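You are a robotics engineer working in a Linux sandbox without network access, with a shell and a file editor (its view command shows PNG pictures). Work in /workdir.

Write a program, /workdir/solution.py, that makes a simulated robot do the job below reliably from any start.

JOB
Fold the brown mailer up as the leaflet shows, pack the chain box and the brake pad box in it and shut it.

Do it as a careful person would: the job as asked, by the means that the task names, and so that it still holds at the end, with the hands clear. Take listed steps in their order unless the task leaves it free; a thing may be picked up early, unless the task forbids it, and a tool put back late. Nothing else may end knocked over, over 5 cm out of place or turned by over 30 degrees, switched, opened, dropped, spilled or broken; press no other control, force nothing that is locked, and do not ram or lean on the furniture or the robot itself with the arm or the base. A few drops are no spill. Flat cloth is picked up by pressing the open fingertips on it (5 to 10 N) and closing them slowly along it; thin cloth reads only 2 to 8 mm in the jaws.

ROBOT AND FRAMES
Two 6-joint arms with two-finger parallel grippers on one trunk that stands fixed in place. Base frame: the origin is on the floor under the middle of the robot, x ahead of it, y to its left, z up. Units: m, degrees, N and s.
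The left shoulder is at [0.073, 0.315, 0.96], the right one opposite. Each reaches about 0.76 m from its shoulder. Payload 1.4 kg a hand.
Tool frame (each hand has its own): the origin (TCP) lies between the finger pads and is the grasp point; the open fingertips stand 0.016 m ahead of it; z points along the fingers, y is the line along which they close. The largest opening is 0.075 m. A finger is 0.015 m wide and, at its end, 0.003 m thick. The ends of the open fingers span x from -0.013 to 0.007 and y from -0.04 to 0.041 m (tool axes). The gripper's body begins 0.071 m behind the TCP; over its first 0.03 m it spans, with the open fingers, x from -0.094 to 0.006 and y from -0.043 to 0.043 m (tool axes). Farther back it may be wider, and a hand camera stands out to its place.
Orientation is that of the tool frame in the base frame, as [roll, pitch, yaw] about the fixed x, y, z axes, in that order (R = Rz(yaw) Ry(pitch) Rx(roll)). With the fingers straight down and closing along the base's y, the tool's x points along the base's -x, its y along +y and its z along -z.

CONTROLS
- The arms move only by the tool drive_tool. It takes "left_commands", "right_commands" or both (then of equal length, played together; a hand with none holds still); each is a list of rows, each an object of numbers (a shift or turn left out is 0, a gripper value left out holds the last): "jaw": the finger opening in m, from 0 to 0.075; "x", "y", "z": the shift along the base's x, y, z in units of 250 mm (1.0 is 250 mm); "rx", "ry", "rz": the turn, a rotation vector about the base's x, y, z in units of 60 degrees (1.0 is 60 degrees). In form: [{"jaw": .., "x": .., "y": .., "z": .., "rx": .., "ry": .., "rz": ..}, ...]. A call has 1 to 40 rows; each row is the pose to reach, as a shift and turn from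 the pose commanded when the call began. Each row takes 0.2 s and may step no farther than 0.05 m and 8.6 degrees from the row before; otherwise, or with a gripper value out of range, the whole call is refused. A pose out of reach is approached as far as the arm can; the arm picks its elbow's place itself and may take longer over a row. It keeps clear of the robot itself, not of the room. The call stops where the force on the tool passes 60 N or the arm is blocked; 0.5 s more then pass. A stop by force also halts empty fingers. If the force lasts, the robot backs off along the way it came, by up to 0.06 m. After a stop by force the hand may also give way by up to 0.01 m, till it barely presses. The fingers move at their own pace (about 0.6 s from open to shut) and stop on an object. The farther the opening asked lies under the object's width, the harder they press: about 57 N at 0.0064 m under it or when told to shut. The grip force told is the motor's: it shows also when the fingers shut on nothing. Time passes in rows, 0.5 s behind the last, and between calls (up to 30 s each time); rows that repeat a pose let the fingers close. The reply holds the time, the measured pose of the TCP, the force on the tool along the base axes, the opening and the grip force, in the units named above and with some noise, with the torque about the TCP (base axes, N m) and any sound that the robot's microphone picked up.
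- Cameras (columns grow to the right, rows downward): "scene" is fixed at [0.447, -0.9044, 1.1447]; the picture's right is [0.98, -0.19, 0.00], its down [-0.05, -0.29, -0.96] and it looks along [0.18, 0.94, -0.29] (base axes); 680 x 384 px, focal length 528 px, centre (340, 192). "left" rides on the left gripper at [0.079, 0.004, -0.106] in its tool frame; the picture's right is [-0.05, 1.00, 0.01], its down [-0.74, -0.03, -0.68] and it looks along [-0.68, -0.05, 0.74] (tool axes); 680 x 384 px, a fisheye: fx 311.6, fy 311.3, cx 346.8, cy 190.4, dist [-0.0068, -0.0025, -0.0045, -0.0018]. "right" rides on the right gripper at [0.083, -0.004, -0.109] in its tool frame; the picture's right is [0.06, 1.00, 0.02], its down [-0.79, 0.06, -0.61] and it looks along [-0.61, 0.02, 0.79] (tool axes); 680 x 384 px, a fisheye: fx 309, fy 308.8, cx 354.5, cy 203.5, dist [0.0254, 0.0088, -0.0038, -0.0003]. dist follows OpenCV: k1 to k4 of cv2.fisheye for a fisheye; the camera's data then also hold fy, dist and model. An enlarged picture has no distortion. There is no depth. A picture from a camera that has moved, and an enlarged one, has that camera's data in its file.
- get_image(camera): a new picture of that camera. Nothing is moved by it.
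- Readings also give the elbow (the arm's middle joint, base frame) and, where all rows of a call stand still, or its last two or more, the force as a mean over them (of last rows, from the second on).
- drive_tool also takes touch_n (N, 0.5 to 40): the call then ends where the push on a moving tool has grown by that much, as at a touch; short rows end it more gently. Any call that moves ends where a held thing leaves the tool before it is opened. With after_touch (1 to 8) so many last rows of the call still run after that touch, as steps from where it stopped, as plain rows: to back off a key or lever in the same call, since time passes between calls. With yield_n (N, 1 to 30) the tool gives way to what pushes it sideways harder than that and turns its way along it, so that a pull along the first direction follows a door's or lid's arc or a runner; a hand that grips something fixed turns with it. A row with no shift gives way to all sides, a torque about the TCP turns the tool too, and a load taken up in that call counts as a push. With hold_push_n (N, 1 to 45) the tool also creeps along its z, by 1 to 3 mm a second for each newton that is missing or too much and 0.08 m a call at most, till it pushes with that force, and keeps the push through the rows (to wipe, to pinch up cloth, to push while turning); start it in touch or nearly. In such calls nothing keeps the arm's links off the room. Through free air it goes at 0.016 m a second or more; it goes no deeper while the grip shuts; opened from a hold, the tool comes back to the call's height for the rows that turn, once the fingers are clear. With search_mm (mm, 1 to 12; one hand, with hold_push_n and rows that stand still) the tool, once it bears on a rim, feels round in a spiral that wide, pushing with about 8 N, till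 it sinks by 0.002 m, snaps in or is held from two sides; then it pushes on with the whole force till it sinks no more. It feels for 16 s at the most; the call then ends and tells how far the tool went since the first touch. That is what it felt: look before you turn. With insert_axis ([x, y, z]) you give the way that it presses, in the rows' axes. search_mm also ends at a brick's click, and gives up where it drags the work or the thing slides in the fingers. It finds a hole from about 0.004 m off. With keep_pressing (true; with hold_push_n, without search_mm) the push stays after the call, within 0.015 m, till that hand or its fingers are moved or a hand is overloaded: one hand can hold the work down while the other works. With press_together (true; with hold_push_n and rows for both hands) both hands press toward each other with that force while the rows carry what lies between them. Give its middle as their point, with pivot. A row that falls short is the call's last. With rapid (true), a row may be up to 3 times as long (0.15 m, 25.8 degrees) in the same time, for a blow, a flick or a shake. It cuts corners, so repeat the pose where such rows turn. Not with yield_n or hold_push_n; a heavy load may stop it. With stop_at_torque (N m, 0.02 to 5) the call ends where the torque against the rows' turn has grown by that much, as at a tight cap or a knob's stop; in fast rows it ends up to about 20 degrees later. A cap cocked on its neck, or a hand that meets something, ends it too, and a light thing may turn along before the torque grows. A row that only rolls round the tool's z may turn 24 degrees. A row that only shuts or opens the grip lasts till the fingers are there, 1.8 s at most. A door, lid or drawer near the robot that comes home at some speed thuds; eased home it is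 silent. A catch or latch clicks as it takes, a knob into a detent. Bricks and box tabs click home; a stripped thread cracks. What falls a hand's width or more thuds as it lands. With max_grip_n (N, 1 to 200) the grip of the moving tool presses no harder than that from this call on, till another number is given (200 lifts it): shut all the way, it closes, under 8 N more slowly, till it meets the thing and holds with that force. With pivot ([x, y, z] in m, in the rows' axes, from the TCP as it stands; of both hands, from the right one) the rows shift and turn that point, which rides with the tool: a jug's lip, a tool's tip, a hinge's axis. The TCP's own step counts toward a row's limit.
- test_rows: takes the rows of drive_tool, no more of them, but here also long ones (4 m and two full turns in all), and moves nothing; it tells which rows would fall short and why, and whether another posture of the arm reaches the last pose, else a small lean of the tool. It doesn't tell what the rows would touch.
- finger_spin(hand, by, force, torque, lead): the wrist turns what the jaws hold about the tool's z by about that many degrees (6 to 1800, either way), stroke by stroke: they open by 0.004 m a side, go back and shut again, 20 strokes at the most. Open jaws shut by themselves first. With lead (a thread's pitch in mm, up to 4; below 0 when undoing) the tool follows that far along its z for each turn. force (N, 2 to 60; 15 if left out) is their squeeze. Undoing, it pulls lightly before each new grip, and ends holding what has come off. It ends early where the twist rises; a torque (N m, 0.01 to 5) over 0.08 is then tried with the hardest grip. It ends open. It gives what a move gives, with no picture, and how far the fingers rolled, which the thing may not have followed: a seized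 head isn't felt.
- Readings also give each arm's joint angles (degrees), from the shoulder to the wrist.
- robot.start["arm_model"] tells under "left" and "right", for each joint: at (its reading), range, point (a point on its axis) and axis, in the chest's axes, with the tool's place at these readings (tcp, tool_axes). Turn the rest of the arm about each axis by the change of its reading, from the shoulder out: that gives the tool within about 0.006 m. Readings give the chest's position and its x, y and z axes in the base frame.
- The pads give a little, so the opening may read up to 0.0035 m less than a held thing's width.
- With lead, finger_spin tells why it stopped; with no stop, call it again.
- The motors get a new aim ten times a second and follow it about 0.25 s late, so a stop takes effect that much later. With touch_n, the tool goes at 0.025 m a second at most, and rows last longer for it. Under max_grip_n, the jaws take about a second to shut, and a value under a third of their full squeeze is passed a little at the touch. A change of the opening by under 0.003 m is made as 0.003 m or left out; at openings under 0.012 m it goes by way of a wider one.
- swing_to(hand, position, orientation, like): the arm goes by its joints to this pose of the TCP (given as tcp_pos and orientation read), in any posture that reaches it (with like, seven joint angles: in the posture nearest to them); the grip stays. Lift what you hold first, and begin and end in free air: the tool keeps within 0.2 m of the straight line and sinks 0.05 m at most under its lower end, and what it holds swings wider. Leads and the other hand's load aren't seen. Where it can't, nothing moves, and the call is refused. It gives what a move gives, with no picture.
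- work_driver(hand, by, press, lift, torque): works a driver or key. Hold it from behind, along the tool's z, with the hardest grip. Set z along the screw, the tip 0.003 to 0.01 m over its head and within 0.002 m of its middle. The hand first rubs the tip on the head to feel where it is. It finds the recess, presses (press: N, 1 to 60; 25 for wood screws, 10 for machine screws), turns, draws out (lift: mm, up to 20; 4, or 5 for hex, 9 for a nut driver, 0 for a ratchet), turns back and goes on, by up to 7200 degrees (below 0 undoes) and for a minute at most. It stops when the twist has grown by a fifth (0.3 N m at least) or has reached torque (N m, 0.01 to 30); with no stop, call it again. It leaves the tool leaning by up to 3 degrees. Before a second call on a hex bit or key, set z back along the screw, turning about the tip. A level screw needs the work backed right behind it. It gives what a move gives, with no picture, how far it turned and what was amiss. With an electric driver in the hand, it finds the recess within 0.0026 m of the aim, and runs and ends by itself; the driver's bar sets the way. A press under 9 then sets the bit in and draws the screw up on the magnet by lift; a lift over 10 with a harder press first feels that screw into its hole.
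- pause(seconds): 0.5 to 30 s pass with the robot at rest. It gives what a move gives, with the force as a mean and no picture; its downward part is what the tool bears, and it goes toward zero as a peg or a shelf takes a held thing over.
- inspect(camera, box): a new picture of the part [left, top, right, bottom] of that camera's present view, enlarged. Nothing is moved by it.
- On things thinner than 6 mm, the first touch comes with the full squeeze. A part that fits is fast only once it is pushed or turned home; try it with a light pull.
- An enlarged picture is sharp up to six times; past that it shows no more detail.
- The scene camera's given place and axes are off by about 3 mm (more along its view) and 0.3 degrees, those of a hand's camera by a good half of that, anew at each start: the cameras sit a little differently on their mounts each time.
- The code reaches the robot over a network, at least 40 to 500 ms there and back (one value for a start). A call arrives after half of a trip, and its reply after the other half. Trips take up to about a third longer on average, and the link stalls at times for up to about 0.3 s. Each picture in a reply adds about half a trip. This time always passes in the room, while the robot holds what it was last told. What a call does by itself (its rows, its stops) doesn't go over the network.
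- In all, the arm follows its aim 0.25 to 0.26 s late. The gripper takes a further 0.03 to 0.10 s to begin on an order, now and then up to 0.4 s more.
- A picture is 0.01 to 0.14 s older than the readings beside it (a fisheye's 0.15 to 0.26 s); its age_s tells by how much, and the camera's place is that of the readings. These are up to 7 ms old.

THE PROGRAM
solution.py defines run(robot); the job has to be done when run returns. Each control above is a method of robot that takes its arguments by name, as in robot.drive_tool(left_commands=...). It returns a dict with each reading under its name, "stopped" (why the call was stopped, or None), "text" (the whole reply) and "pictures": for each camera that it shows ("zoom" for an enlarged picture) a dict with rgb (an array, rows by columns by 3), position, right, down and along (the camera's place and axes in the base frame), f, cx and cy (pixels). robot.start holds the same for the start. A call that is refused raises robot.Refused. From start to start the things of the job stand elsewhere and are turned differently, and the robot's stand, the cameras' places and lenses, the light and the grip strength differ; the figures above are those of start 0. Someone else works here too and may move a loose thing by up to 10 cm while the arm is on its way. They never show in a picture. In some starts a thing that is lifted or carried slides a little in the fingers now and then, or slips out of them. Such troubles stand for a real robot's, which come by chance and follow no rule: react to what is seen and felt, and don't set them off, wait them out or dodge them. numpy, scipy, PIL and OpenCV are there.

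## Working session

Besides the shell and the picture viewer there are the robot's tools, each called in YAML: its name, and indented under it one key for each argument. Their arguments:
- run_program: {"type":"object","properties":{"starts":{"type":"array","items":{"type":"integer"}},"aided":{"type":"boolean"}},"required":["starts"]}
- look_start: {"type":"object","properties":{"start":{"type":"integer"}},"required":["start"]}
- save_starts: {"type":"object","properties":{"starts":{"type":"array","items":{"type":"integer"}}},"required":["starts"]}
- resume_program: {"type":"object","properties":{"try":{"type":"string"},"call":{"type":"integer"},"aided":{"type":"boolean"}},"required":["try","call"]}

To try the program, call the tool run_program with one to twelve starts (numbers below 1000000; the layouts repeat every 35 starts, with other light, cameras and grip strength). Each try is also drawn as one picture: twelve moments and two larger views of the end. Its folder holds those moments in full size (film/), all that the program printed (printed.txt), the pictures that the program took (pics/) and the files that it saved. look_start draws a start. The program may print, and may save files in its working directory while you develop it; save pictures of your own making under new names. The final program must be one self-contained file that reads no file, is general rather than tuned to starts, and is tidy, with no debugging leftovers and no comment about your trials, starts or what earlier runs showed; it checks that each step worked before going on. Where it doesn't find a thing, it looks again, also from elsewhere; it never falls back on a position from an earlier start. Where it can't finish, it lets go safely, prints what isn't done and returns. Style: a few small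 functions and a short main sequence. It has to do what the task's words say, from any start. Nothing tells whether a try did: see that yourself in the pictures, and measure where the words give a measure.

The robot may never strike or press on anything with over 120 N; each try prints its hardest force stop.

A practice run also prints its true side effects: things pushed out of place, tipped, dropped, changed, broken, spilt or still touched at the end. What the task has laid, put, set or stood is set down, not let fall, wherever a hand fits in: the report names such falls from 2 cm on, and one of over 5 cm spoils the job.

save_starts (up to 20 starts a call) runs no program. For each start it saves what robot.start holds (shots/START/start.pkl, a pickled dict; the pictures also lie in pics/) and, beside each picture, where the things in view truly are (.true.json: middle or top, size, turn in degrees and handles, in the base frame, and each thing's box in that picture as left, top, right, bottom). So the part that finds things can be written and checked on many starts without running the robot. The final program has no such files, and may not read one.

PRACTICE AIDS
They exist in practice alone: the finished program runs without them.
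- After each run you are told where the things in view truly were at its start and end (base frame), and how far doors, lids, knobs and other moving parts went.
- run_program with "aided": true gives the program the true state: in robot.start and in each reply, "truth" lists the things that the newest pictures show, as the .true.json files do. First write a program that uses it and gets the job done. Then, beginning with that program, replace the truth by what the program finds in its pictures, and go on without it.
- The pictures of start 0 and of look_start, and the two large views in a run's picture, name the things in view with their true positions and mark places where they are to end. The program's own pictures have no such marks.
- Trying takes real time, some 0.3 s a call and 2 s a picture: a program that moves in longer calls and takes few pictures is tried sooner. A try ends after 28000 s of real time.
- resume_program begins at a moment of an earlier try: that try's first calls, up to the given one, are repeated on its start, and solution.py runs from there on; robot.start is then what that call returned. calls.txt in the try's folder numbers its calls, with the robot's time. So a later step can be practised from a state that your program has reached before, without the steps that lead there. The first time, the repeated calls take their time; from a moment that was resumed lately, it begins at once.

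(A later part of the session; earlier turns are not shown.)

```bash
cd /workdir && python - <<'E'
open('dev/lg','w').write('''#!/usr/bin/env python
import sys,glob,re
n=sys.argv[1] if len(sys.argv)>1 and sys.argv[1]!='-' else sorted(glob.glob('/workdir/runs/*'))[-1].split('/')[-1][:3]
first=int(sys.argv[2]) if len(sys.argv)>2 else 0
for d in sorted(glob.glob(f'/workdir/runs/{n}*')):
    o=['\\n==',d.split('/')[-1]];last={};on=True;prev=''
    for l in open(d+'/log.txt'):
        l=re.sub(r' +',' ',l.strip()).replace('[ ','[').replace(' ]',']')
        if l.startswith('survey'): continue
        if l[0]=='S': on=int(l.split()[0][1:])>=first;l=''.join(l.split()[:2])
        k=re.match(r'(#\\d+) see\\[(.*)\\](.*)',l)
        if k:
            e=[float(x) for x in k[2].split()];a=[]
            for w in k[3].split():
                if '=' not in w: a.append(w);continue
                nm,v=w.split('=');s,t=map(float,v.split('/'))
                if abs(s-t)>(2.5 if nm in('fw','bw') else 7) or abs(t-last.get(nm,-99))>3: a.append(w);last[nm]=t
            if max(map(abs,e))>3: a.append(str([round(x) for x in e]).replace(' ',''))
            l=' '.join([k[1]]+a) if a else ''
        if l.startswith('>>'):
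            key=re.sub(r'[\\d.]+','',l)[:30]
            l=l[:110] if key!=prev or 'heard' in l else l.split()[0];prev=key
        if l and on: o.append(l[:170])
    print(*o,end='')
print()
''')
E
dev/lg
```

```text
== 071_start0 S0@64 S1@67 S2@89 S3@171 #188 rw=18/17 S4@188 #210 bw=23/23 S5@210 #221 f=22/22 rw=9/9 [-5,2,0] #245 fw=82/83 S6@245 #266 bw=37/36 rw=17/21 #293 fw=77/79 bw=87/86 rw=18/16 S7@293 #318 bw=80/78 rbe=86/83 S8@318 #335 rfe=89/84 S9@335 #360 lbe=86/84 S10@360 #377 lfe=86/85 S11@377 S12@388 #401 fw=84/83 bw=86/86 liw=39/36 S13@401 not done @442 [429.7 0.4 -84.7] M[-1.2 2.7 1.3] fw=74 lfe=66 liw=59 low=5 lwt=5 rbe=83 rfe=84 rw=18 #451 fw=76/74 lfe=87/66 liw=39/60 [0,3,0] not done @492 [432.9 6.1 -83.5] M[1. -1.8 2.] bw=85 fw=76 lfe=72 liw=55 lwt=4 rbe=83 rfe=84 rw=18 #501 fw=79/76 lfe=83/72 liw=39/56 [0,4,-1] not done @542 [432.4 9.5 -81.2] M[2.7 0.4 0.7] bw=83 fw=75 lfe=76 liw=54 lwt=4 rbe=83 rfe=84 rw=18
== 071_start10 S0@70 S1@73 S2@95
== 071_start31 S0@67 S1@92 S2@95 S3@166 #183 rw=17/17 S4@183 #205 bw=24/23 S5@205 #216 f=23/23 rw=8/9 #240 fw=85/85 S6@240 #261 bw=40/39 rw=17/20 #288 fw=77/77 bw=87/146 S7@288 #296 bw=88/86 #313 bw=80/78 rbe=84/82 S8@313 #330 rfe=90/86 S9@330 #355 lbe=87/84 S10@355 #372 fw=82/81 lfe=86/85 S11@372 S12@383 #396 fw=87/86 bw=87/87 liw=39/35 S13@396 not done @437 [427.8 -8.8 -84.] M[-1.2 2.2 2.2] bw=86 fw=76 lfe=76 liw=52 lwt=3 rbe=82 rfe=86 rw=18 #446 fw=75/76 lfe=79/76 liw=38/52 not done @487 [431. -6. -82.7] M[0.7 2.9 0.8] bw=85 fw=76 lfe=76 liw=53 lwt=3 rbe=82 rfe=86 rw=18 #496 liw=31/53 not done @537 [434.5 -4.4 -82.1] M[0.1 0.4 1.3] bw=84 fw=77 lfe=78 liw=54 lwt=3 rbe=82 rfe=86 rw=18
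== 071_start7 S0@64 S1@86 S2@89 S3@150 #167 rw=15/17 S4@167 #189 bw=24/23 S5@189 #200 f=22/23 rw=8/9 [-4,2,0] #224 fw=82/83 S6@224 #232 [0,3,0] #248 bw=40/39 rw=18/20 trouble @270 a place is out of reach for the right hand observe failed trouble @291 the mailer does not look as it should observe failed trouble @311 the mailer does not look as it should
```

```bash
cd /workdir; dev/tr 101 140 071_start10 | grep -v 'w75\|w74' | cut -c1-150 | sed 's/ w0//g' | awk 'NR%2==1 || /M\[/'; echo; dev/tr 397 420 071_start0 | cut -c1-130; echo; dev/tr 256 272 071_start7 | cut -c1-130
```

```text
#102 L[-150 -66 60] e[-1 0 0] R[150 68 61] e[1 2 1] | 
#104 L[-147 -64 0] e[-3 -4 0] p[0 0 -2] R[146 60 0] e[2 1 0] p[0 0 -2] | M[324 28 -105]
#105 L[-144 -54 0] e[-2 2 0] p[1 1 -1] R[147 63 0] e[4 -5 0] p[-1 0 -1] | M[327 27 -105]
#106 L[-144 -57 0] e[-3 -6 0] p[1 0 -1] R[136 86 1] e[-5 8 1] p[-1 2 -1] | M[338 28 -100]
#107 L[-138 -41 0] e[1 6 0] p[1 2 -1] R[152 74 1] e[11 -13 1] p[2 -2 0] | M[340 18 -105]
#108 L[-142 -55 1] e[-4 -12 1] p[0 -2 -1] R[133 104 2] e[-7 8 2] p[-1 1 1] | M[352 24 -97]
#109 L[-134 -24 1] e[3 15 1] p[1 3 0] R[153 95 0] e[14 -10 0] p[2 -2 0] | M[357 9 -104]
#110 L[-137 -46 3] e[-2 -12 3] p[0 -2 1] R[131 120 1] e[-7 5 1] p[-2 1 1] | M[368 22 -97]
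#112 L[-130 -20 2] e[1 5 2] p[-1 -2 1] R[138 122 0] e[2 -11 0] p[-1 1 -1] | 
#114 L[-130 -18 2] e[-1 -2 2] p[0 0 -2] R[137 148 0] e[4 -2 0] p[1 -1 1] | 
#116 L[-127 -11 2] e[-2 -4 2] p[1 1 -1] R[137 151 0] e[6 -17 0] p[-1 3 0] | M[370 20 -98]
#118 L[-124 -3 2] e[-3 -5 3] p[1 2 -1] R[125 196 6] e[-3 10 6] p[0 1 3] | 
#122 L[-122 1 118] e[-1 0 -2] R[129 187 119] e[1 0 -1] | 
#129 L[-150 -65 61] e[-1 0 1] R[149 66 62] e[-1 1 2] | 
#131 L[-144 -62 0] e[-1 -3 0] p[0 0 -2] R[146 60 0] e[2 0 0] p[0 0 -2] | 
#132 L[-142 -54 0] e[-1 2 0] p[0 1 -1] R[148 61 0] e[4 -6 0] p[-1 0 -2] | M[373 19 -98]
#133 L[-139 -56 0] e[-2 -4 0] p[0 -1 -2] R[139 85 4] e[-6 9 4] p[-1 2 -1] | M[378 19 -95]
#134 L[-135 -46 0] e[-1 3 1] p[1 1 -1] R[146 82 2] e[0 -2 2] p[2 -2 0] | M[383 13 -97]
#135 L[-134 -51 0] e[-2 -6 0] p[0 -1 -1] R[145 84 1] e[-1 -8 1] p[0 1 -2] | 
#136 L[-125 -32 0] e[4 9 0] p[1 2 -1] R[145 111 5] e[-3 11 5] p[0 2 0] | M[395 0 -97]
#137 L[-133 -55 2] e[-7 -18 2] p[-1 -3 0] R[148 109 2] e[-1 0 2] p[1 -3 0] | 
#139 L[-122 -36 0] e[-2 -6 0] p[1 -2 -1] R[149 114 2] e[-1 -11 2] p[0 2 -1] | M[394 -2 -96]
#140 L[-120 -30 0] e[0 0 0] p[1 1 -1] R[146 141 8] e[-4 16 8] p[0 3 0] | M[398 -5 -96]

#397 R[46 14 -9] e[2 -15 -12] p[0 0 -28] w0 | 
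#398 L[-183 -15 130] e[2 0 0] w40 R[47 15 -9] e[3 -14 -12] p[0 0 -28] w0 | 
#399 L[-250 -3 152] e[1 -2 0] w75 | 
#402 L[-185 -15 130] e[0 0 0] w0 R[46 14 -9] e[3 -14 -12] p[0 0 -28] w0 | 
#403 L[-240 -11 8] e[0 -1 0] w0 | 
#404 L[-197 -11 6] e[1 -1 -2] w0 | 
#405 L[-181 -10 28] e[-2 0 -1] w0 | liw=43 lwt=7 low=4
#406 L[-164 -9 52] e[-1 1 -1] w0 | liw=58 lwt=12 low=17
#407 L[-137 -10 70] e[0 0 1] p[1 0 0] w14 | liw=84 lwt=16 low=18
#408 L[-113 -9 75] e[-1 1 1] p[1 0 0] w24 | liw=103 low=21
#409 L[-85 -10 70] e[2 0 3] p[1 0 0] w35 | lfe=87 liw=112 low=7 lwt=12
#410 L[-83 -12 64] e[1 -2 0] p[1 0 0] w35 | low=5 liw=60 lwt=5
#411 L[-79 -9 62] e[2 1 1] p[1 0 -1] w35 | 
#412 L[-77 -10 57] e[2 0 0] p[1 0 -1] w35 | 
#413 L[-78 -11 51] e[1 -1 0] p[0 0 -1] w35 | lfe=86
#414 L[-81 -10 45] e[1 0 1] p[0 0 -1] w29 | 
#415 L[-84 -10 36] e[1 1 0] p[0 0 -2] w23 | 
#416 L[-89 -10 27] e[-1 0 -1] p[0 0 -2] w16 | 
#417 L[-89 -10 28] e[-1 0 0] w2 | lfe=91
#418 R[42 28 5] e[-1 0 2] w0 | 
#419 R[78 -6 80] e[0 1 2] w0 | 
#420 R[185 -15 129] e[0 0 -1] w0 | 

#257 L[-202 -9 -4] e[-4 -7 -7] p[0 0 -28] w70 R[186 -15 131] e[1 0 1] w0 | 
#258 R[176 154 39] e[1 0 2] w0 | 
#259 R[84 134 35] e[1 0 -2] w0 | 
#260 R[82 125 57] e[1 0 0] w0 | low=2 tilt=4
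#261 R[80 108 79] e[0 1 0] w0 | liw=2 lwt=2 bw=49 tilt=7
#262 R[77 85 95] e[1 2 0] p[-1 0 1] w0 | rw=22 bw=66 tilt=9
#263 R[73 58 107] e[0 2 2] p[-1 -1 1] w0 | bw=89
#264 R[60 32 109] e[1 3 3] p[-1 -1 0] w0 | rw=20 lbe=-2 bw=110
#265 R[43 -4 101] e[-2 -6 1] p[-1 -2 0] w0 | liw=0 lwt=-0 l=4 low=0 bw=122 tilt=0
#266 R[32 -12 76] e[-2 -3 3] p[-1 -1 0] w0 | bw=133
#267 R[30 -11 59] e[-3 1 10] p[-1 -1 -1] w0 | l=10 bw=137 rbe=-2
#268 R[30 -15 53] e[-2 1 9] p[0 -1 -3] w0 | l=16 rw=17 fw=82 bw=139 rbe=-4 lbe=-4
#269 R[31 -16 51] e[-2 0 7] p[0 -1 -5] w0 | rw=14 fw=79 rbe=-6 lbe=-6
#270 R[31 -19 47] e[-1 -3 3] p[0 -1 -5] w0 | l=14 rw=10 fw=73 bw=145 rbe=-20 lbe=-20
#272 L[-196 -1 5] e[1 0 2] w70 | 
```

```bash
cd /workdir; dev/tr 200 258 071_start7 | grep 'M\[' | cut -c1-150; echo;  for s in 0 31; do grep 'M\[' runs/071_start$s/trace.txt | awk '{n=substr($1,2)+0; if(n>175&&n<400){split($2,a,"/"); match($0,/M\[[^]]*\]/); printf "%s %s %s; ", n, a[1], substr($0,RSTART+1,RLENGTH-1)}}'; echo; done
```

```text
#205 L[14 39 9] e[4 1 6] w27 | M[434 1 -88] bw=21 fw=4 tilt=8
#210 R[45 -91 31] e[0 -3 -2] p[-1 2 2] w0 | M[434 3 -88] fw=41
#226 L[-185 -15 130] e[0 0 0] w27 | M[439 3 -88] tilt=21
#228 L[-50 -13 4] e[1 -1 1] w0 | M[434 3 -88] tilt=0
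#235 L[-59 -19 -7] e[-9 -8 -10] p[0 0 -28] w0 R[65 161 17] e[4 1 -2] w0 | M[440 8 -84] rw=29 bw=24
#236 R[61 152 32] e[0 -2 -5] p[-1 0 1] w0 | M[441 9 -82] rw=30 bw=34
#239 R[63 110 94] e[3 7 -2] p[-2 -1 2] w0 | M[443 11 -81] rw=34 bw=69

215 raise_front [424 1 -89]; 226 press_on [423 -1 -88]; 247 approach [427 0 -88]; 249 press_on [423 0 -88]; 256 raise_back [427 2 -85]; 270 press_on [429 3 -84]; 280 raise_back [428 5 -84]; 283 raise_back [428 3 -84]; 297 press_on [430 1 -84]; 
177 logged [412 -3 -91]; 184 approach [414 -4 -91]; 210 raise_front [419 -4 -91]; 221 press_on [419 -6 -91]; 222 raise_front [417 -6 -91]; 242 approach [422 -6 -91]; 244 press_on [418 -6 -91]; 251 raise_back [423 -2 -86]; 253 raise_back [425 0 -85]; 262 approach [426 -1 -83]; 275 raise_back [426 1 -83]; 278 raise_back [426 -1 -83]; 331 hold_down [428 -2 -84]; 389 logged [427 -4 -84]; 390 logged [427 -8 -84]; 
```

```bash
cd /workdir && wc -l src/* && ls dev && ls | head -50
```

```text
   85 src/a_geometry.py
   97 src/b_mailer.py
  125 src/c_arm.py
  131 src/d_motion.py
  242 src/e_vision.py
   69 src/f_survey.py
   95 src/g_around.py
  106 src/h_boxes.py
   98 src/i_walls.py
  109 src/j_sides.py
   73 src/k_lid.py
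   43 src/l_main.py
 1273 total
__pycache__
build.py
cal1.pkl
cal13.pkl
cal24.pkl
cal27.pkl
calfit.py
chk.py
dry.py
ed.py
exp_cal.py
fit.py
harness.py
kin0.py
lab.py
lg
off.py
seq_walls.py
sheet.py
t.py
tr
vis0.py
ck
dev
old
pics
runs
shots
solution.py
src
start0
```

```bash
cd /workdir && cat src/a_geometry.py src/b_mailer.py src/c_arm.py
```

```text
"""Fold the mailer as the leaflet shows, pack the chain box and the brake pad box, and shut it.

Lengths are in mm and angles in degrees. The world frame lies under the base frame, z = 0 on the mat.
The mailer's frame lies under the middle of its floor, x to its right side and y toward its lid.
A hand's pose is that of the point between its fingertips.
"""
import re
from functools import cached_property

import cv2
import numpy as np
from numpy.linalg import inv, norm
from scipy.spatial.transform import Rotation

X, Y, Z = np.eye(3)
LEFT, RIGHT = -1, 1


class Trouble(Exception):
    """A step did not work."""


# ---------------------------------------------------------------- geometry

def rot(axis, angle=1.0):
    return cv2.Rodrigues(np.radians(angle) * np.asarray(axis, float))[0]


def pose(turn=np.eye(3), place=(0, 0, 0)):
    result = np.eye(4)
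    result[:3, :3], result[:3, 3] = turn, place
    return result


def shift(x=0, y=0, z=0):
    return pose(place=(x, y, z))


def from_axes(axes, metres):
    return pose(Rotation.from_matrix(np.transpose(axes)).as_matrix(), 1000 * np.array(metres))


def about(point, axis, angle=1.0):
    turn = rot(axis, angle)
    return pose(turn, point - turn @ point)


def lying(x, y, yaw):
    return pose(rot(Z, yaw), (x, y, 0))


def twist(six):
    return pose(rot(six[3:]), six[:3])


def untwist(frame):
    return np.r_[frame[:3, 3], Rotation.from_matrix(frame[:3, :3]).as_rotvec(degrees=True)]


def carry(frame, points):
    return np.asarray(points, float) @ frame[:3, :3].T + frame[:3, 3]


def heading(angle):
    return rot(Z, angle)[:, 0]


def bearing(vector):
    return np.degrees(np.arctan2(vector[1], vector[0]))


def wrap(angle, period=360):
    return (angle + period / 2) % period - period / 2


def hand_at(point, camera, lean=0, toward=0):
    """Fingers down with the camera on the given bearing, then leaning toward another bearing."""
    return pose(rot(heading(toward + 90), lean) @ rot(Z, camera) @ np.diag([1.0, -1, -1]), point)


def jacobian(function, values, step=0.01):
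    here = function(values)
    return here, np.array([function(values + d) - here for d in step * np.eye(len(values))]).T / step


# ---------------------------------------------------------------- the mailer's cut

CARD = 3.0
FLOOR, FRONT, BACK, LID, FLAP = 'floor', 'front wall', 'back wall', 'lid', 'tuck flap'
FRONT_EAR, BACK_EAR, OUTER, RIM, INNER, WING = (
    {LEFT: 'left ' + name, RIGHT: 'right ' + name}
    for name in ('front ear', 'back ear', 'outer wall', 'wall top', 'inner wall', 'wing'))


def cut_panels():
    """Each panel of the flat blank: its parent, a point on its crease, the way out from that, its outline."""
    def mirrored(half, flip):
        return np.vstack([half, np.multiply(half[::-1], flip)])

    ear = np.array([(90, 56.8), (135.4, 56.8), (139.4, 60.5), (139.4, 98.5), (114.8, 112.7), (90, 114.4)])
    wing = np.array([(82.3, 119.2), (91.2, 120.4), (99.9, 124.1), (108.8, 130.1), (117.8, 138.8),
                     (126.7, 149.7), (135.4, 162.9), (135.4, 194.7), (82.3, 214.1)])
    flap = [(77.3, 221.2), (77.3, 255.6), (75.5, 263.8), (71.1, 270.8), (64.1, 275.2), (55.9, 277)]
    panels = {FLOOR: (None, -54, -Y, mirrored([(93.3, -54), (93.3, 54)], (-1, 1))),
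              FRONT: (FLOOR, 54, -Y, mirrored([(90, -117), (90, -54)], (-1, 1))),
              BACK: (FLOOR, 54, Y, mirrored([(90, 54), (90, 117)], (-1, 1))),
              LID: (BACK, 117, Y, mirrored([(82.3, 117), (82.3, 221.2)], (-1, 1))),
              FLAP: (LID, 221.2, Y, mirrored(flap, (-1, 1)))}
    for s in (LEFT, RIGHT):
        panels[FRONT_EAR[s]] = FRONT, 90, s * X, ear * (s, -1)
        panels[BACK_EAR[s]] = BACK, 90, s * X, ear * (s, 1)
        panels[WING[s]] = LID, 82.3, s * X, wing * (s, 1)
        panels[OUTER[s]] = FLOOR, 93.3, s * X, mirrored([(s * 93.3, 55.3), (s * 156.3, 55.3)], (1, -1))
        panels[RIM[s]] = OUTER[s], 156.3, s * X, mirrored([(s * 156.3, 51.3), (s * 163.2, 51.3)], (1, -1))
        panels[INNER[s]] = RIM[s], 163.2, s * X, mirrored([(s * 163.2, 51.3), (s * 223.4, 47.8)], (1, -1))
    return {name: (parent, reach * out + CARD / 2 * Z, out, outline)
            for name, (parent, reach, out, outline) in panels.items()}


PANELS = cut_panels()


def sides_of(outline):
    """The start, the run and the outward normal of each side of a convex outline."""
    run = np.roll(outline, -1, 0) - outline
    normal = run[:, ::-1] * (1, -1) / norm(run, axis=1)[:, None]
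    return outline, run, normal * np.sign(((outline - outline.mean(0)) * normal).sum(1))[:, None]


def outside(outline, points):
    """How far points lie outside a convex outline."""
    start, _, normal = sides_of(outline)
    return (points[..., :2] @ normal.T - (start * normal).sum(1)).max(-1)


def cut_edges(name):
    """Points along a panel's plain cut edges, with their outward normals."""
    rows = np.array([(*(start + run * part), 0, *normal, 0)
                     for start, run, normal in zip(*sides_of(PANELS[name][3]))
                     for part in np.arange(2, norm(run) - 1, 4) / norm(run)])
    points, normals = rows[:, :3], rows[:, 3:]
    x, y = abs(points[:, :2]).T
    plain = ~((x > 223) & (y > 16) & (y < 41)) & ~((x < 13) & (points[:, 1] < -116))
    for panel in PANELS.values():
        plain &= outside(panel[3], points + 0.5 * normals) > 0
    return points[plain], normals[plain]


EDGES = {name: cut_edges(name) for name in PANELS}


class Mailer:
    """Where the mailer is thought to lie (x, y, yaw), the mat under it and how far each crease is folded."""

    def __init__(self, place, mat=None, angles=None):
        self.place, self.mat = np.array(place, float), mat
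        self.angles = dict(angles or dict.fromkeys(PANELS, 0.0))

    @property
    def frame(self):
        return lying(*self.place)

    def folds(self, changes={}):
        """For each panel, the motion from the flat blank to its folded place, in the mailer's frame."""
        angles, folds = {**self.angles, **changes}, {None: np.eye(4)}
        for name, (parent, crease, out, _) in PANELS.items():
            folds[name] = folds[parent] @ about(crease, (out[1], -out[0], 0), angles[name])
        return folds

    def seams(self):
        folds = self.folds()
        return np.vstack([carry(folds[name], points) for name, points in SEAMS.items()])

    def spot(self, name, flat_point, changes={}):
        return carry(self.folds(changes)[name], flat_point)

    def hand(self, side, point, camera, lean=0, toward=0):
        """A hand's pose in the world from one given for the mailer's right side."""
        camera, toward = 90 + side * (camera - 90), 90 + side * (toward - 90)
        return self.frame @ hand_at(np.multiply(point, (side, 1, 1)), camera, lean, toward)


# ---------------------------------------------------------------- the arms

JOINTS = [0, 1, 3, 4, 5, 6]
TIPS = shift(1.5, 0, 16)
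LINK_WEIGHTS = np.array([14.4, 9.6, 4.6, 3.9, 6.9])
PUSH_STEP = 2.5
GIVE = np.array([0.27, 0.22, 0.3, 5, 5, 6])  # of each joint, per N m
# An arm's errors: joint offsets, sag of four joints per N m, camera tilt, place over the mat, shoulder tilt.
USUAL_ERRORS = np.r_[np.zeros(6), 0.04, 0.13, 0.45, 0.9, 0, 0, 0, 0, 0, -740, 0, -0.7]
ERROR_SPREAD = np.r_[0.4, 0.6, 0.6, 3, 2, 2, 0.04, 0.06, 0.15, 0.2, [0.15] * 3, 15, 3, 20, 0.3, 0.4]


class Arm:
    """One arm's kinematics, with the errors between its readings and its true pose."""

    def __init__(self, start, side):
        self.side, self.name = side, 'left' if side == LEFT else 'right'
        model = {key: np.array(value) for key, value in start['arm_model'][self.name].items()}
        chest = from_axes(start['chest axes'], start['chest position'])
        self.zero, self.range = model['at'][JOINTS], model['range'][JOINTS]
        self.points = carry(chest, 1000 * model['point'][JOINTS])
        axes = model['axis'][JOINTS] @ chest[:3, :3].T
        self.axes = axes / norm(axes, axis=1)[:, None]
        self.tips = chest @ from_axes(model['tool_axes'], model['tcp']) @ TIPS
        self.errors, self.mat_tint, self.pickup = USUAL_ERRORS, None, None
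        self.read(start)
        self.aim, self.order, self.jaw = self.joints, self.reading, self.opening
        self.push = self.load = np.zeros(3)
        lens = start['pictures'][self.name]
        self.mount = inv(self.reading) @ from_axes([lens['right'], lens['down'], lens['along']], lens['position'])

    def read(self, reply):
        self.joints = np.array(reply[self.name + '_joint angles'])[JOINTS]
        turn = Rotation.from_euler('xyz', reply[self.name + '_orientation'], degrees=True).as_matrix()
        self.reading = from_axes(turn.T, reply[self.name + '_tcp_pos']) @ TIPS
        self.opening = 1000 * reply[self.name + '_grip_width']
        self.force = np.array(reply[self.name + '_wrist_force'])

    def chain(self, joints):
        """The hand's pose and each joint's point and axis, in the base frame of a faultless arm."""
        frame, points, axes = np.eye(4), np.zeros((6, 3)), np.zeros((6, 3))
        for j, angle in enumerate(joints - self.zero):
            points[j], axes[j] = carry(frame, self.points[j]), frame[:3, :3] @ self.axes[j]
            frame = frame @ about(self.points[j], self.axes[j], angle)
        return frame @ self.tips, points, axes

    def slack(self, joints, errors):
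        """How far the joints truly stand from their readings."""
        hand, points, axes = self.chain(joints)
        centres = np.vstack([(points[1:4] + points[2:5]) / 2, points[5] - 40 * hand[:3, 2],
                             carry(hand, (-42, 0, -106))])
        levers = np.array([LINK_WEIGHTS[j:] @ (centres[j:] - points[j + 1]) for j in range(4)]) / 1000
        torques = axes[1:5, 1] * levers[:, 0] - axes[1:5, 0] * levers[:, 1]
        return errors[:6] + np.r_[0, errors[6:10] * torques, 0]

    def stand(self, errors):
        return shift(*errors[13:16]) @ about(self.points[1], (*errors[16:], 0))

    def true_pose(self, joints, errors=None):
        errors = self.errors if errors is None else errors
        return self.stand(errors) @ self.chain(joints + self.slack(joints, errors))[0]

    def correction(self, joints, errors=None):
        """What takes a pose that is read at these joints to the true one."""
        return self.true_pose(joints, errors) @ inv(self.chain(joints)[0])

    @property
    def goal(self):
        return self.true_pose(self.aim)

    @property
    def hand(self):
        return self.correction(self.joints) @ self.reading

    @property
    def tip(self):
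        """Where the fingertips are, as the arm bends under its push by more than the readings tell."""
        return self.hand[:3, 3] - 0.8 * self.load

    def step_to(self, aim):
        """Take the next aim, with the soft joints wound up for the push that the fingertips are to give."""
        hand, points, axes = self.chain(aim)
        self.load = self.load + (self.push - self.load) / max(1, norm(self.push - self.load) / PUSH_STEP)
        torques = np.cross(axes, hand[:3, 3] - points) @ self.load / 1000
        self.aim, self.order = aim, self.chain(aim + GIVE * torques)[0]

    def rows(self, aims):
        """The rows of one call that lead through these aims."""
        begin, rows = self.order @ inv(TIPS), []
        for aim in aims:
            self.step_to(aim)
            tcp = self.order @ inv(TIPS)
            values = *(tcp - begin)[:3, 3] / 250, *untwist(tcp @ inv(begin))[3:] / 60, min(self.jaw, 75) / 1000
            rows.append(dict(zip(('x', 'y', 'z', 'rx', 'ry', 'rz', 'jaw'), map(float, values))))
        return rows

    def handiest(self, poses):
        """The first of these poses that leaves the arm room in its joints, else the one that leaves most."""
        def room(target):
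            joints, margin = self.solve(target)
            return min(margin - 10, joints[2] - 70, 0)

        return max(poses, key=room)

    def solve(self, target, seed=None):
        """The joint readings that bring the hand to a pose, and their margin to the joints' limits."""
        target = inv(self.stand(self.errors)) @ target
        if seed is None:
            swing = bearing(carry(target, (-45, 0, -190)) - self.points[0])
            seed = (self.side * swing, 40, 70, 50, 90, self.side * wrap(swing - bearing(-target[:3, 0])))
        joints = np.array(seed, float)
        for _ in range(40):
            hand, points, axes = self.chain(joints)
            turn = cv2.Rodrigues(target[:3, :3] @ hand[:3, :3].T)[0].ravel()
            miss = np.r_[target[:3, 3] - hand[:3, 3], 200 * turn]
            if norm(miss) < 0.05:
                break
            slope = np.hstack([np.cross(axes, hand[:3, 3] - points), 200 * axes])
            step = np.degrees(np.linalg.solve(slope @ slope.T + 10 * np.eye(6), slope @ miss))
            joints += step * min(1, 25 / abs(step).max())
        joints = wrap(joints - self.slack(joints - self.errors[:6], self.errors))
        margin = min((joints - self.range[:, 0]).min(), (self.range[:, 1] - joints).min())
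        return joints, margin if norm(miss) < 1 else -norm(miss)
```

```bash
cd /workdir && cat src/d_motion.py src/g_around.py
```

```text
class Rig:
    """Moves the hands, in true poses of the world frame, and takes pictures."""

    def __init__(self, robot):
        self.robot = robot
        self.arms = {side: Arm(robot.start, side) for side in (LEFT, RIGHT)}
        self.unsure, self.came_in, self.clicks = set(self.arms), {}, 0

    def call(self, control, **arguments):
        reply = getattr(self.robot, control)(**arguments)
        for arm in self.arms.values():
            arm.read(reply)
        self.clicks += sum(line.count('click') for line in re.findall(r'heard.*', reply['text']))
        return reply

    def wait(self, seconds):
        self.call('pause', seconds=seconds)

    def play(self, tracks, **options):
        """Run rows of joint angles, for one arm or both."""
        count = max(map(len, tracks.values()))
        for first in range(0, count, 40):
            rows = range(first, min(count, first + 40))
            commands = {self.arms[side].name + '_commands': self.arms[side].rows([track[min(row, len(track) - 1)] for row in rows])
                        for side, track in tracks.items()}
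            reply = self.call('drive_tool', **commands, **options)
            stopped, short = reply['stopped'], re.findall(r'short by ([\d.]+) m and ([\d.]+)', reply['text'])
            if short:
                self.unsure |= set(tracks)
            if stopped:
                for arm in self.arms.values():
                    arm.order = arm.reading
            if stopped and 'left the tool' in stopped:
                done = first + int(re.search(r'\d+|$', stopped)[0] or len(rows)) - 1
                rest = {side: track[min(done, len(track) - 1):] for side, track in tracks.items()}
                return self.play({**{side: [arm.aim] for side, arm in self.arms.items()}, **rest}, **{**options, 'rapid': True})
            if stopped or any(1000 * float(metres) + float(degrees) > 12 for metres, degrees in short):
                for arm in self.arms.values():
                    if stopped or arm.side in tracks:
                        arm.aim, arm.order, arm.push, arm.load = arm.joints, arm.reading, 0 * Z, 0 * Z
                self.unsure |= set(self.arms)
                raise Trouble('a move fell short (%s)' % (stopped or 'out of reach'))

    def joints_for(self, side, target, seed=None):
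        joints, margin = self.arms[side].solve(target, seed)
        if margin < 0:
            raise Trouble('a place is out of reach for the %s hand' % self.arms[side].name)
        return joints

    def trace(self, paths, pace=10, **options):
        """Take hands along straight lines through poses, by so many mm a row; two hands keep in step."""
        tracks = {side: [self.arms[side].aim] for side in paths}
        last = [self.arms[side].goal for side in paths]
        for poses in zip(*paths.values()):
            steps = [np.r_[(b - a)[:3, 3], untwist(b @ inv(a))[3:]] for a, b in zip(last, poses)]
            count = 1 + int(max(max(norm(step[:3]) / pace, norm(step[3:]) / 7) for step in steps))
            for side, start, step in zip(paths, last, steps):
                for part in np.arange(1, count + 1) / count:
                    target = pose(rot(step[3:], part) @ start[:3, :3], start[:3, 3] + part * step[:3])
                    tracks[side].append(self.joints_for(side, target, tracks[side][-1]))
            last = poses
        self.play({side: track[1:] for side, track in tracks.items()}, **options)

    def labour(self, side, path, most=10):
        """Trace against a load: at each pose the push is set anew by how far the soft wrist trails."""
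        arm = self.arms[side]
        for target in path:
            self.trace({side: [target]}, 6)
            push = arm.push + 0.2 * (target[:3, 3] - arm.tip)
            arm.push = push / max(1, norm(push) / most)

    def ease(self, side, path, pace=10):
        """Trace while the push dies away."""
        self.arms[side].push = 0 * Z
        self.trace({side: path}, pace)

    def glide(self, targets):
        """Take hands through free air to poses, joint by joint."""
        tracks = {}
        for side, target in targets.items():
            arm, end = self.arms[side], self.joints_for(side, target)
            poses = [arm.chain(joints)[0] for joints in np.linspace(arm.aim, end, 9)]
            steps = [untwist(inv(a) @ b) for a, b in zip(poses, poses[1:])]
            count = 1 + int(8 * max(max(norm(step[:3]) / 40, norm(step[3:]) / 8) for step in steps))
            tracks[side] = np.linspace(arm.aim, end, count + 1)[1:]
        self.play(tracks)
        for side in self.unsure & set(targets):
            self.restate(self.arms[side])

    def rise(self, *sides, height=90):
        """Stop pushing and take the hands straight up."""
        if any(self.arms[side].push.any() for side in sides):
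            self.press(dict.fromkeys(sides, 0 * Z))
        goals = {side: self.arms[side].goal for side in sides}
        self.trace({side: [shift(z=max(0, height - goal[2, 3])) @ goal] for side, goal in goals.items()}, 20)

    def reach(self, targets, jaw, height=120):
        """Go up, over and gently down to poses."""
        self.rise(*targets, height=height)
        for side in targets:
            self.arms[side].jaw = jaw
        self.glide({side: shift(z=height - target[2, 3]) @ target for side, target in targets.items()})
        self.trace({side: [shift(z=6) @ target, shift(z=3) @ target, target] for side, target in targets.items()}, 20)

    def restate(self, arm):
        """Rows are relative: give the pose once outright, so that the robot's order is known."""
        tcp = arm.order @ inv(TIPS)
        angles = Rotation.from_matrix(tcp[:3, :3]).as_euler('xyz', degrees=True)
        self.call('swing_to', hand=arm.name, position=list(tcp[:3, 3] / 1000), orientation=list(angles))
        self.unsure.discard(arm.side)

    def park(self, *sides):
        self.glide({side: hand_at((290, -430 * side, 200), 180 + 30 * side) for side in sides})

    def grip(self, side, jaw, force=200):
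        self.arms[side].jaw = jaw
        self.play({side: [self.arms[side].aim] * 2}, max_grip_n=force)

    def press(self, pushes):
        """Push with these forces from where the hands stand, and through the moves that follow."""
        for side, push in pushes.items():
            self.arms[side].push = push
        count = 1 + int(max(norm(arm.push - arm.load) for arm in self.arms.values()) / PUSH_STEP)
        self.play({side: [self.arms[side].aim] * count for side in pushes})

    def look(self, side):
        arm = self.arms[side]
        self.wait(0.5)
        return View(self.robot.get_image(camera=arm.name)['pictures'][arm.name], arm)


# ---------------------------------------------------------------- moving about the mailer

def finger(mailer, side, point, out, toward_robot, jaw=0):
    """A hand that closes along the mailer's x and leans outward, with its outer fingertip at the point."""
    return mailer.hand(side, point, -90, out) @ pose(rot(Y, -toward_robot), (0, side * jaw / 2, 0))


def tongs(mailer, side, point, out, toward_robot=0):
    """A hand that leans outward and closes across the mailer's x, turned about that toward the robot."""
    turn = about(np.multiply(point, (side, 1, 1)), X, toward_robot)
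    return mailer.frame @ turn @ inv(mailer.frame) @ mailer.hand(side, point, 0, out)


def way_out(mailer, side, hand, height):
    """From a pose up, outward and to a place beside the mailer where a hand can turn freely."""
    x, y, z = carry(inv(mailer.frame), hand[:3, 3])
    z = max(z, height)
    stops = (x, y, z), (side * max(side * x, 160), y, z), (185 * side, -15, 130)
    return [pose(hand[:3, :3], point) for point in carry(mailer.frame, stops)]


def withdraw(rig, mailer, side):
    if rig.arms[side].load.any():
        rig.press({side: 0 * Z})
    if side in rig.came_in:
        if rig.arms[side].opening > rig.arms[side].jaw + 5:
            rig.grip(side, 30)
        rig.trace({side: way_out(mailer, side, rig.arms[side].goal, rig.came_in.pop(side))}, 25)


def approach(rig, mailer, side, target, jaw, height=90):
    withdraw(rig, mailer, side)
    *way, beside = way_out(mailer, side, target, height)
    rig.arms[side].jaw = jaw
    rig.glide({side: beside})
    rig.came_in[side] = height
    rig.trace({side: way[::-1] + [shift(z=up) @ target for up in (6, 3, 0)]}, 20)


def observe(rig, mailer, side, expected={}, middle=(65, 25, 30)):
    """See where the mailer lies and how its loose creases stand; expected holds those that were just worked."""
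    views = []
    doubts = {**{name: 4 for name, angle in mailer.angles.items() if angle % 90}, **dict.fromkeys(expected, 10)}
    withdraw(rig, mailer, side)
    for camera in (100, 135, 170):
        views.append(look_at(rig, side, carry(mailer.frame, np.multiply(middle, (side, 1, 1))), 330, 10, -camera * side))
        for moves, astray in (([0], (8, 8, 4)), ([60 * heading(angle) for angle in range(0, 360, 60)], (30, 30, 12))):
            fits = [fit_mailer(Mailer(mailer.place + move, mailer.mat, {**mailer.angles, **angles}), views, doubts, astray)
                    for move in moves for angles in [expected, {}][:1 + bool(expected)]]
            fitted, share = max(fits, key=lambda fit: fit[1])
            if share > 0.42:
                mailer.place, mailer.angles = fitted.place, fitted.angles
                return
    raise Trouble('the mailer does not look as it should')


def press_on(rig, mailer, side, spot, jaw, height=90):
    approach(rig, mailer, side, spot, jaw, height)
    rig.press({side: -28 * Z})


def hold_down(rig, mailer, side, where=None):
    """Press the mailer on the mat, and see with the other hand that it is still where it was.

    Open fingers press at a given place; else the hand pinches its side wall or, before that stands, presses the floor.
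    """
    for _ in range(4):
        if where:
            spot, jaw = mailer.hand(side, (*where, CARD), -where[1] / 3, 35, -where[1] / 3), 70
        elif mailer.angles[INNER[side]] == 90:
            spot, jaw = finger(mailer, side, (89.5, -22, 48), 0, 38), None
        else:
            spot, jaw = mailer.hand(side, (44, 28, CARD), 0, 33, -46), 0
        if rig.arms[side].push.any() and norm(rig.arms[side].goal - spot) < 10:
            return
        withdraw(rig, mailer, -side)
        pinch_wall(rig, mailer, side, spot) if jaw is None else press_on(rig, mailer, side, spot, jaw)
        observe(rig, mailer, -side)
    raise Trouble('the mailer does not stay under the hand')


def pinch_wall(rig, mailer, side, spot):
    approach(rig, mailer, side, spot, 40)
    rig.grip(side, 0, 25)
    if not 5 < rig.arms[side].opening < 16:
        raise Trouble('a side wall was missed')
    rig.press({side: -15 * Z})


def push_against(rig, mailer, side, outward, down=0):
    """Push along the mailer's x with one hand, while the holding hand pushes back."""
    push = outward * side * mailer.frame[:3, 0]
    rig.press({side: push - down * Z, -side: rig.arms[-side].push * Z - push / 2})
```

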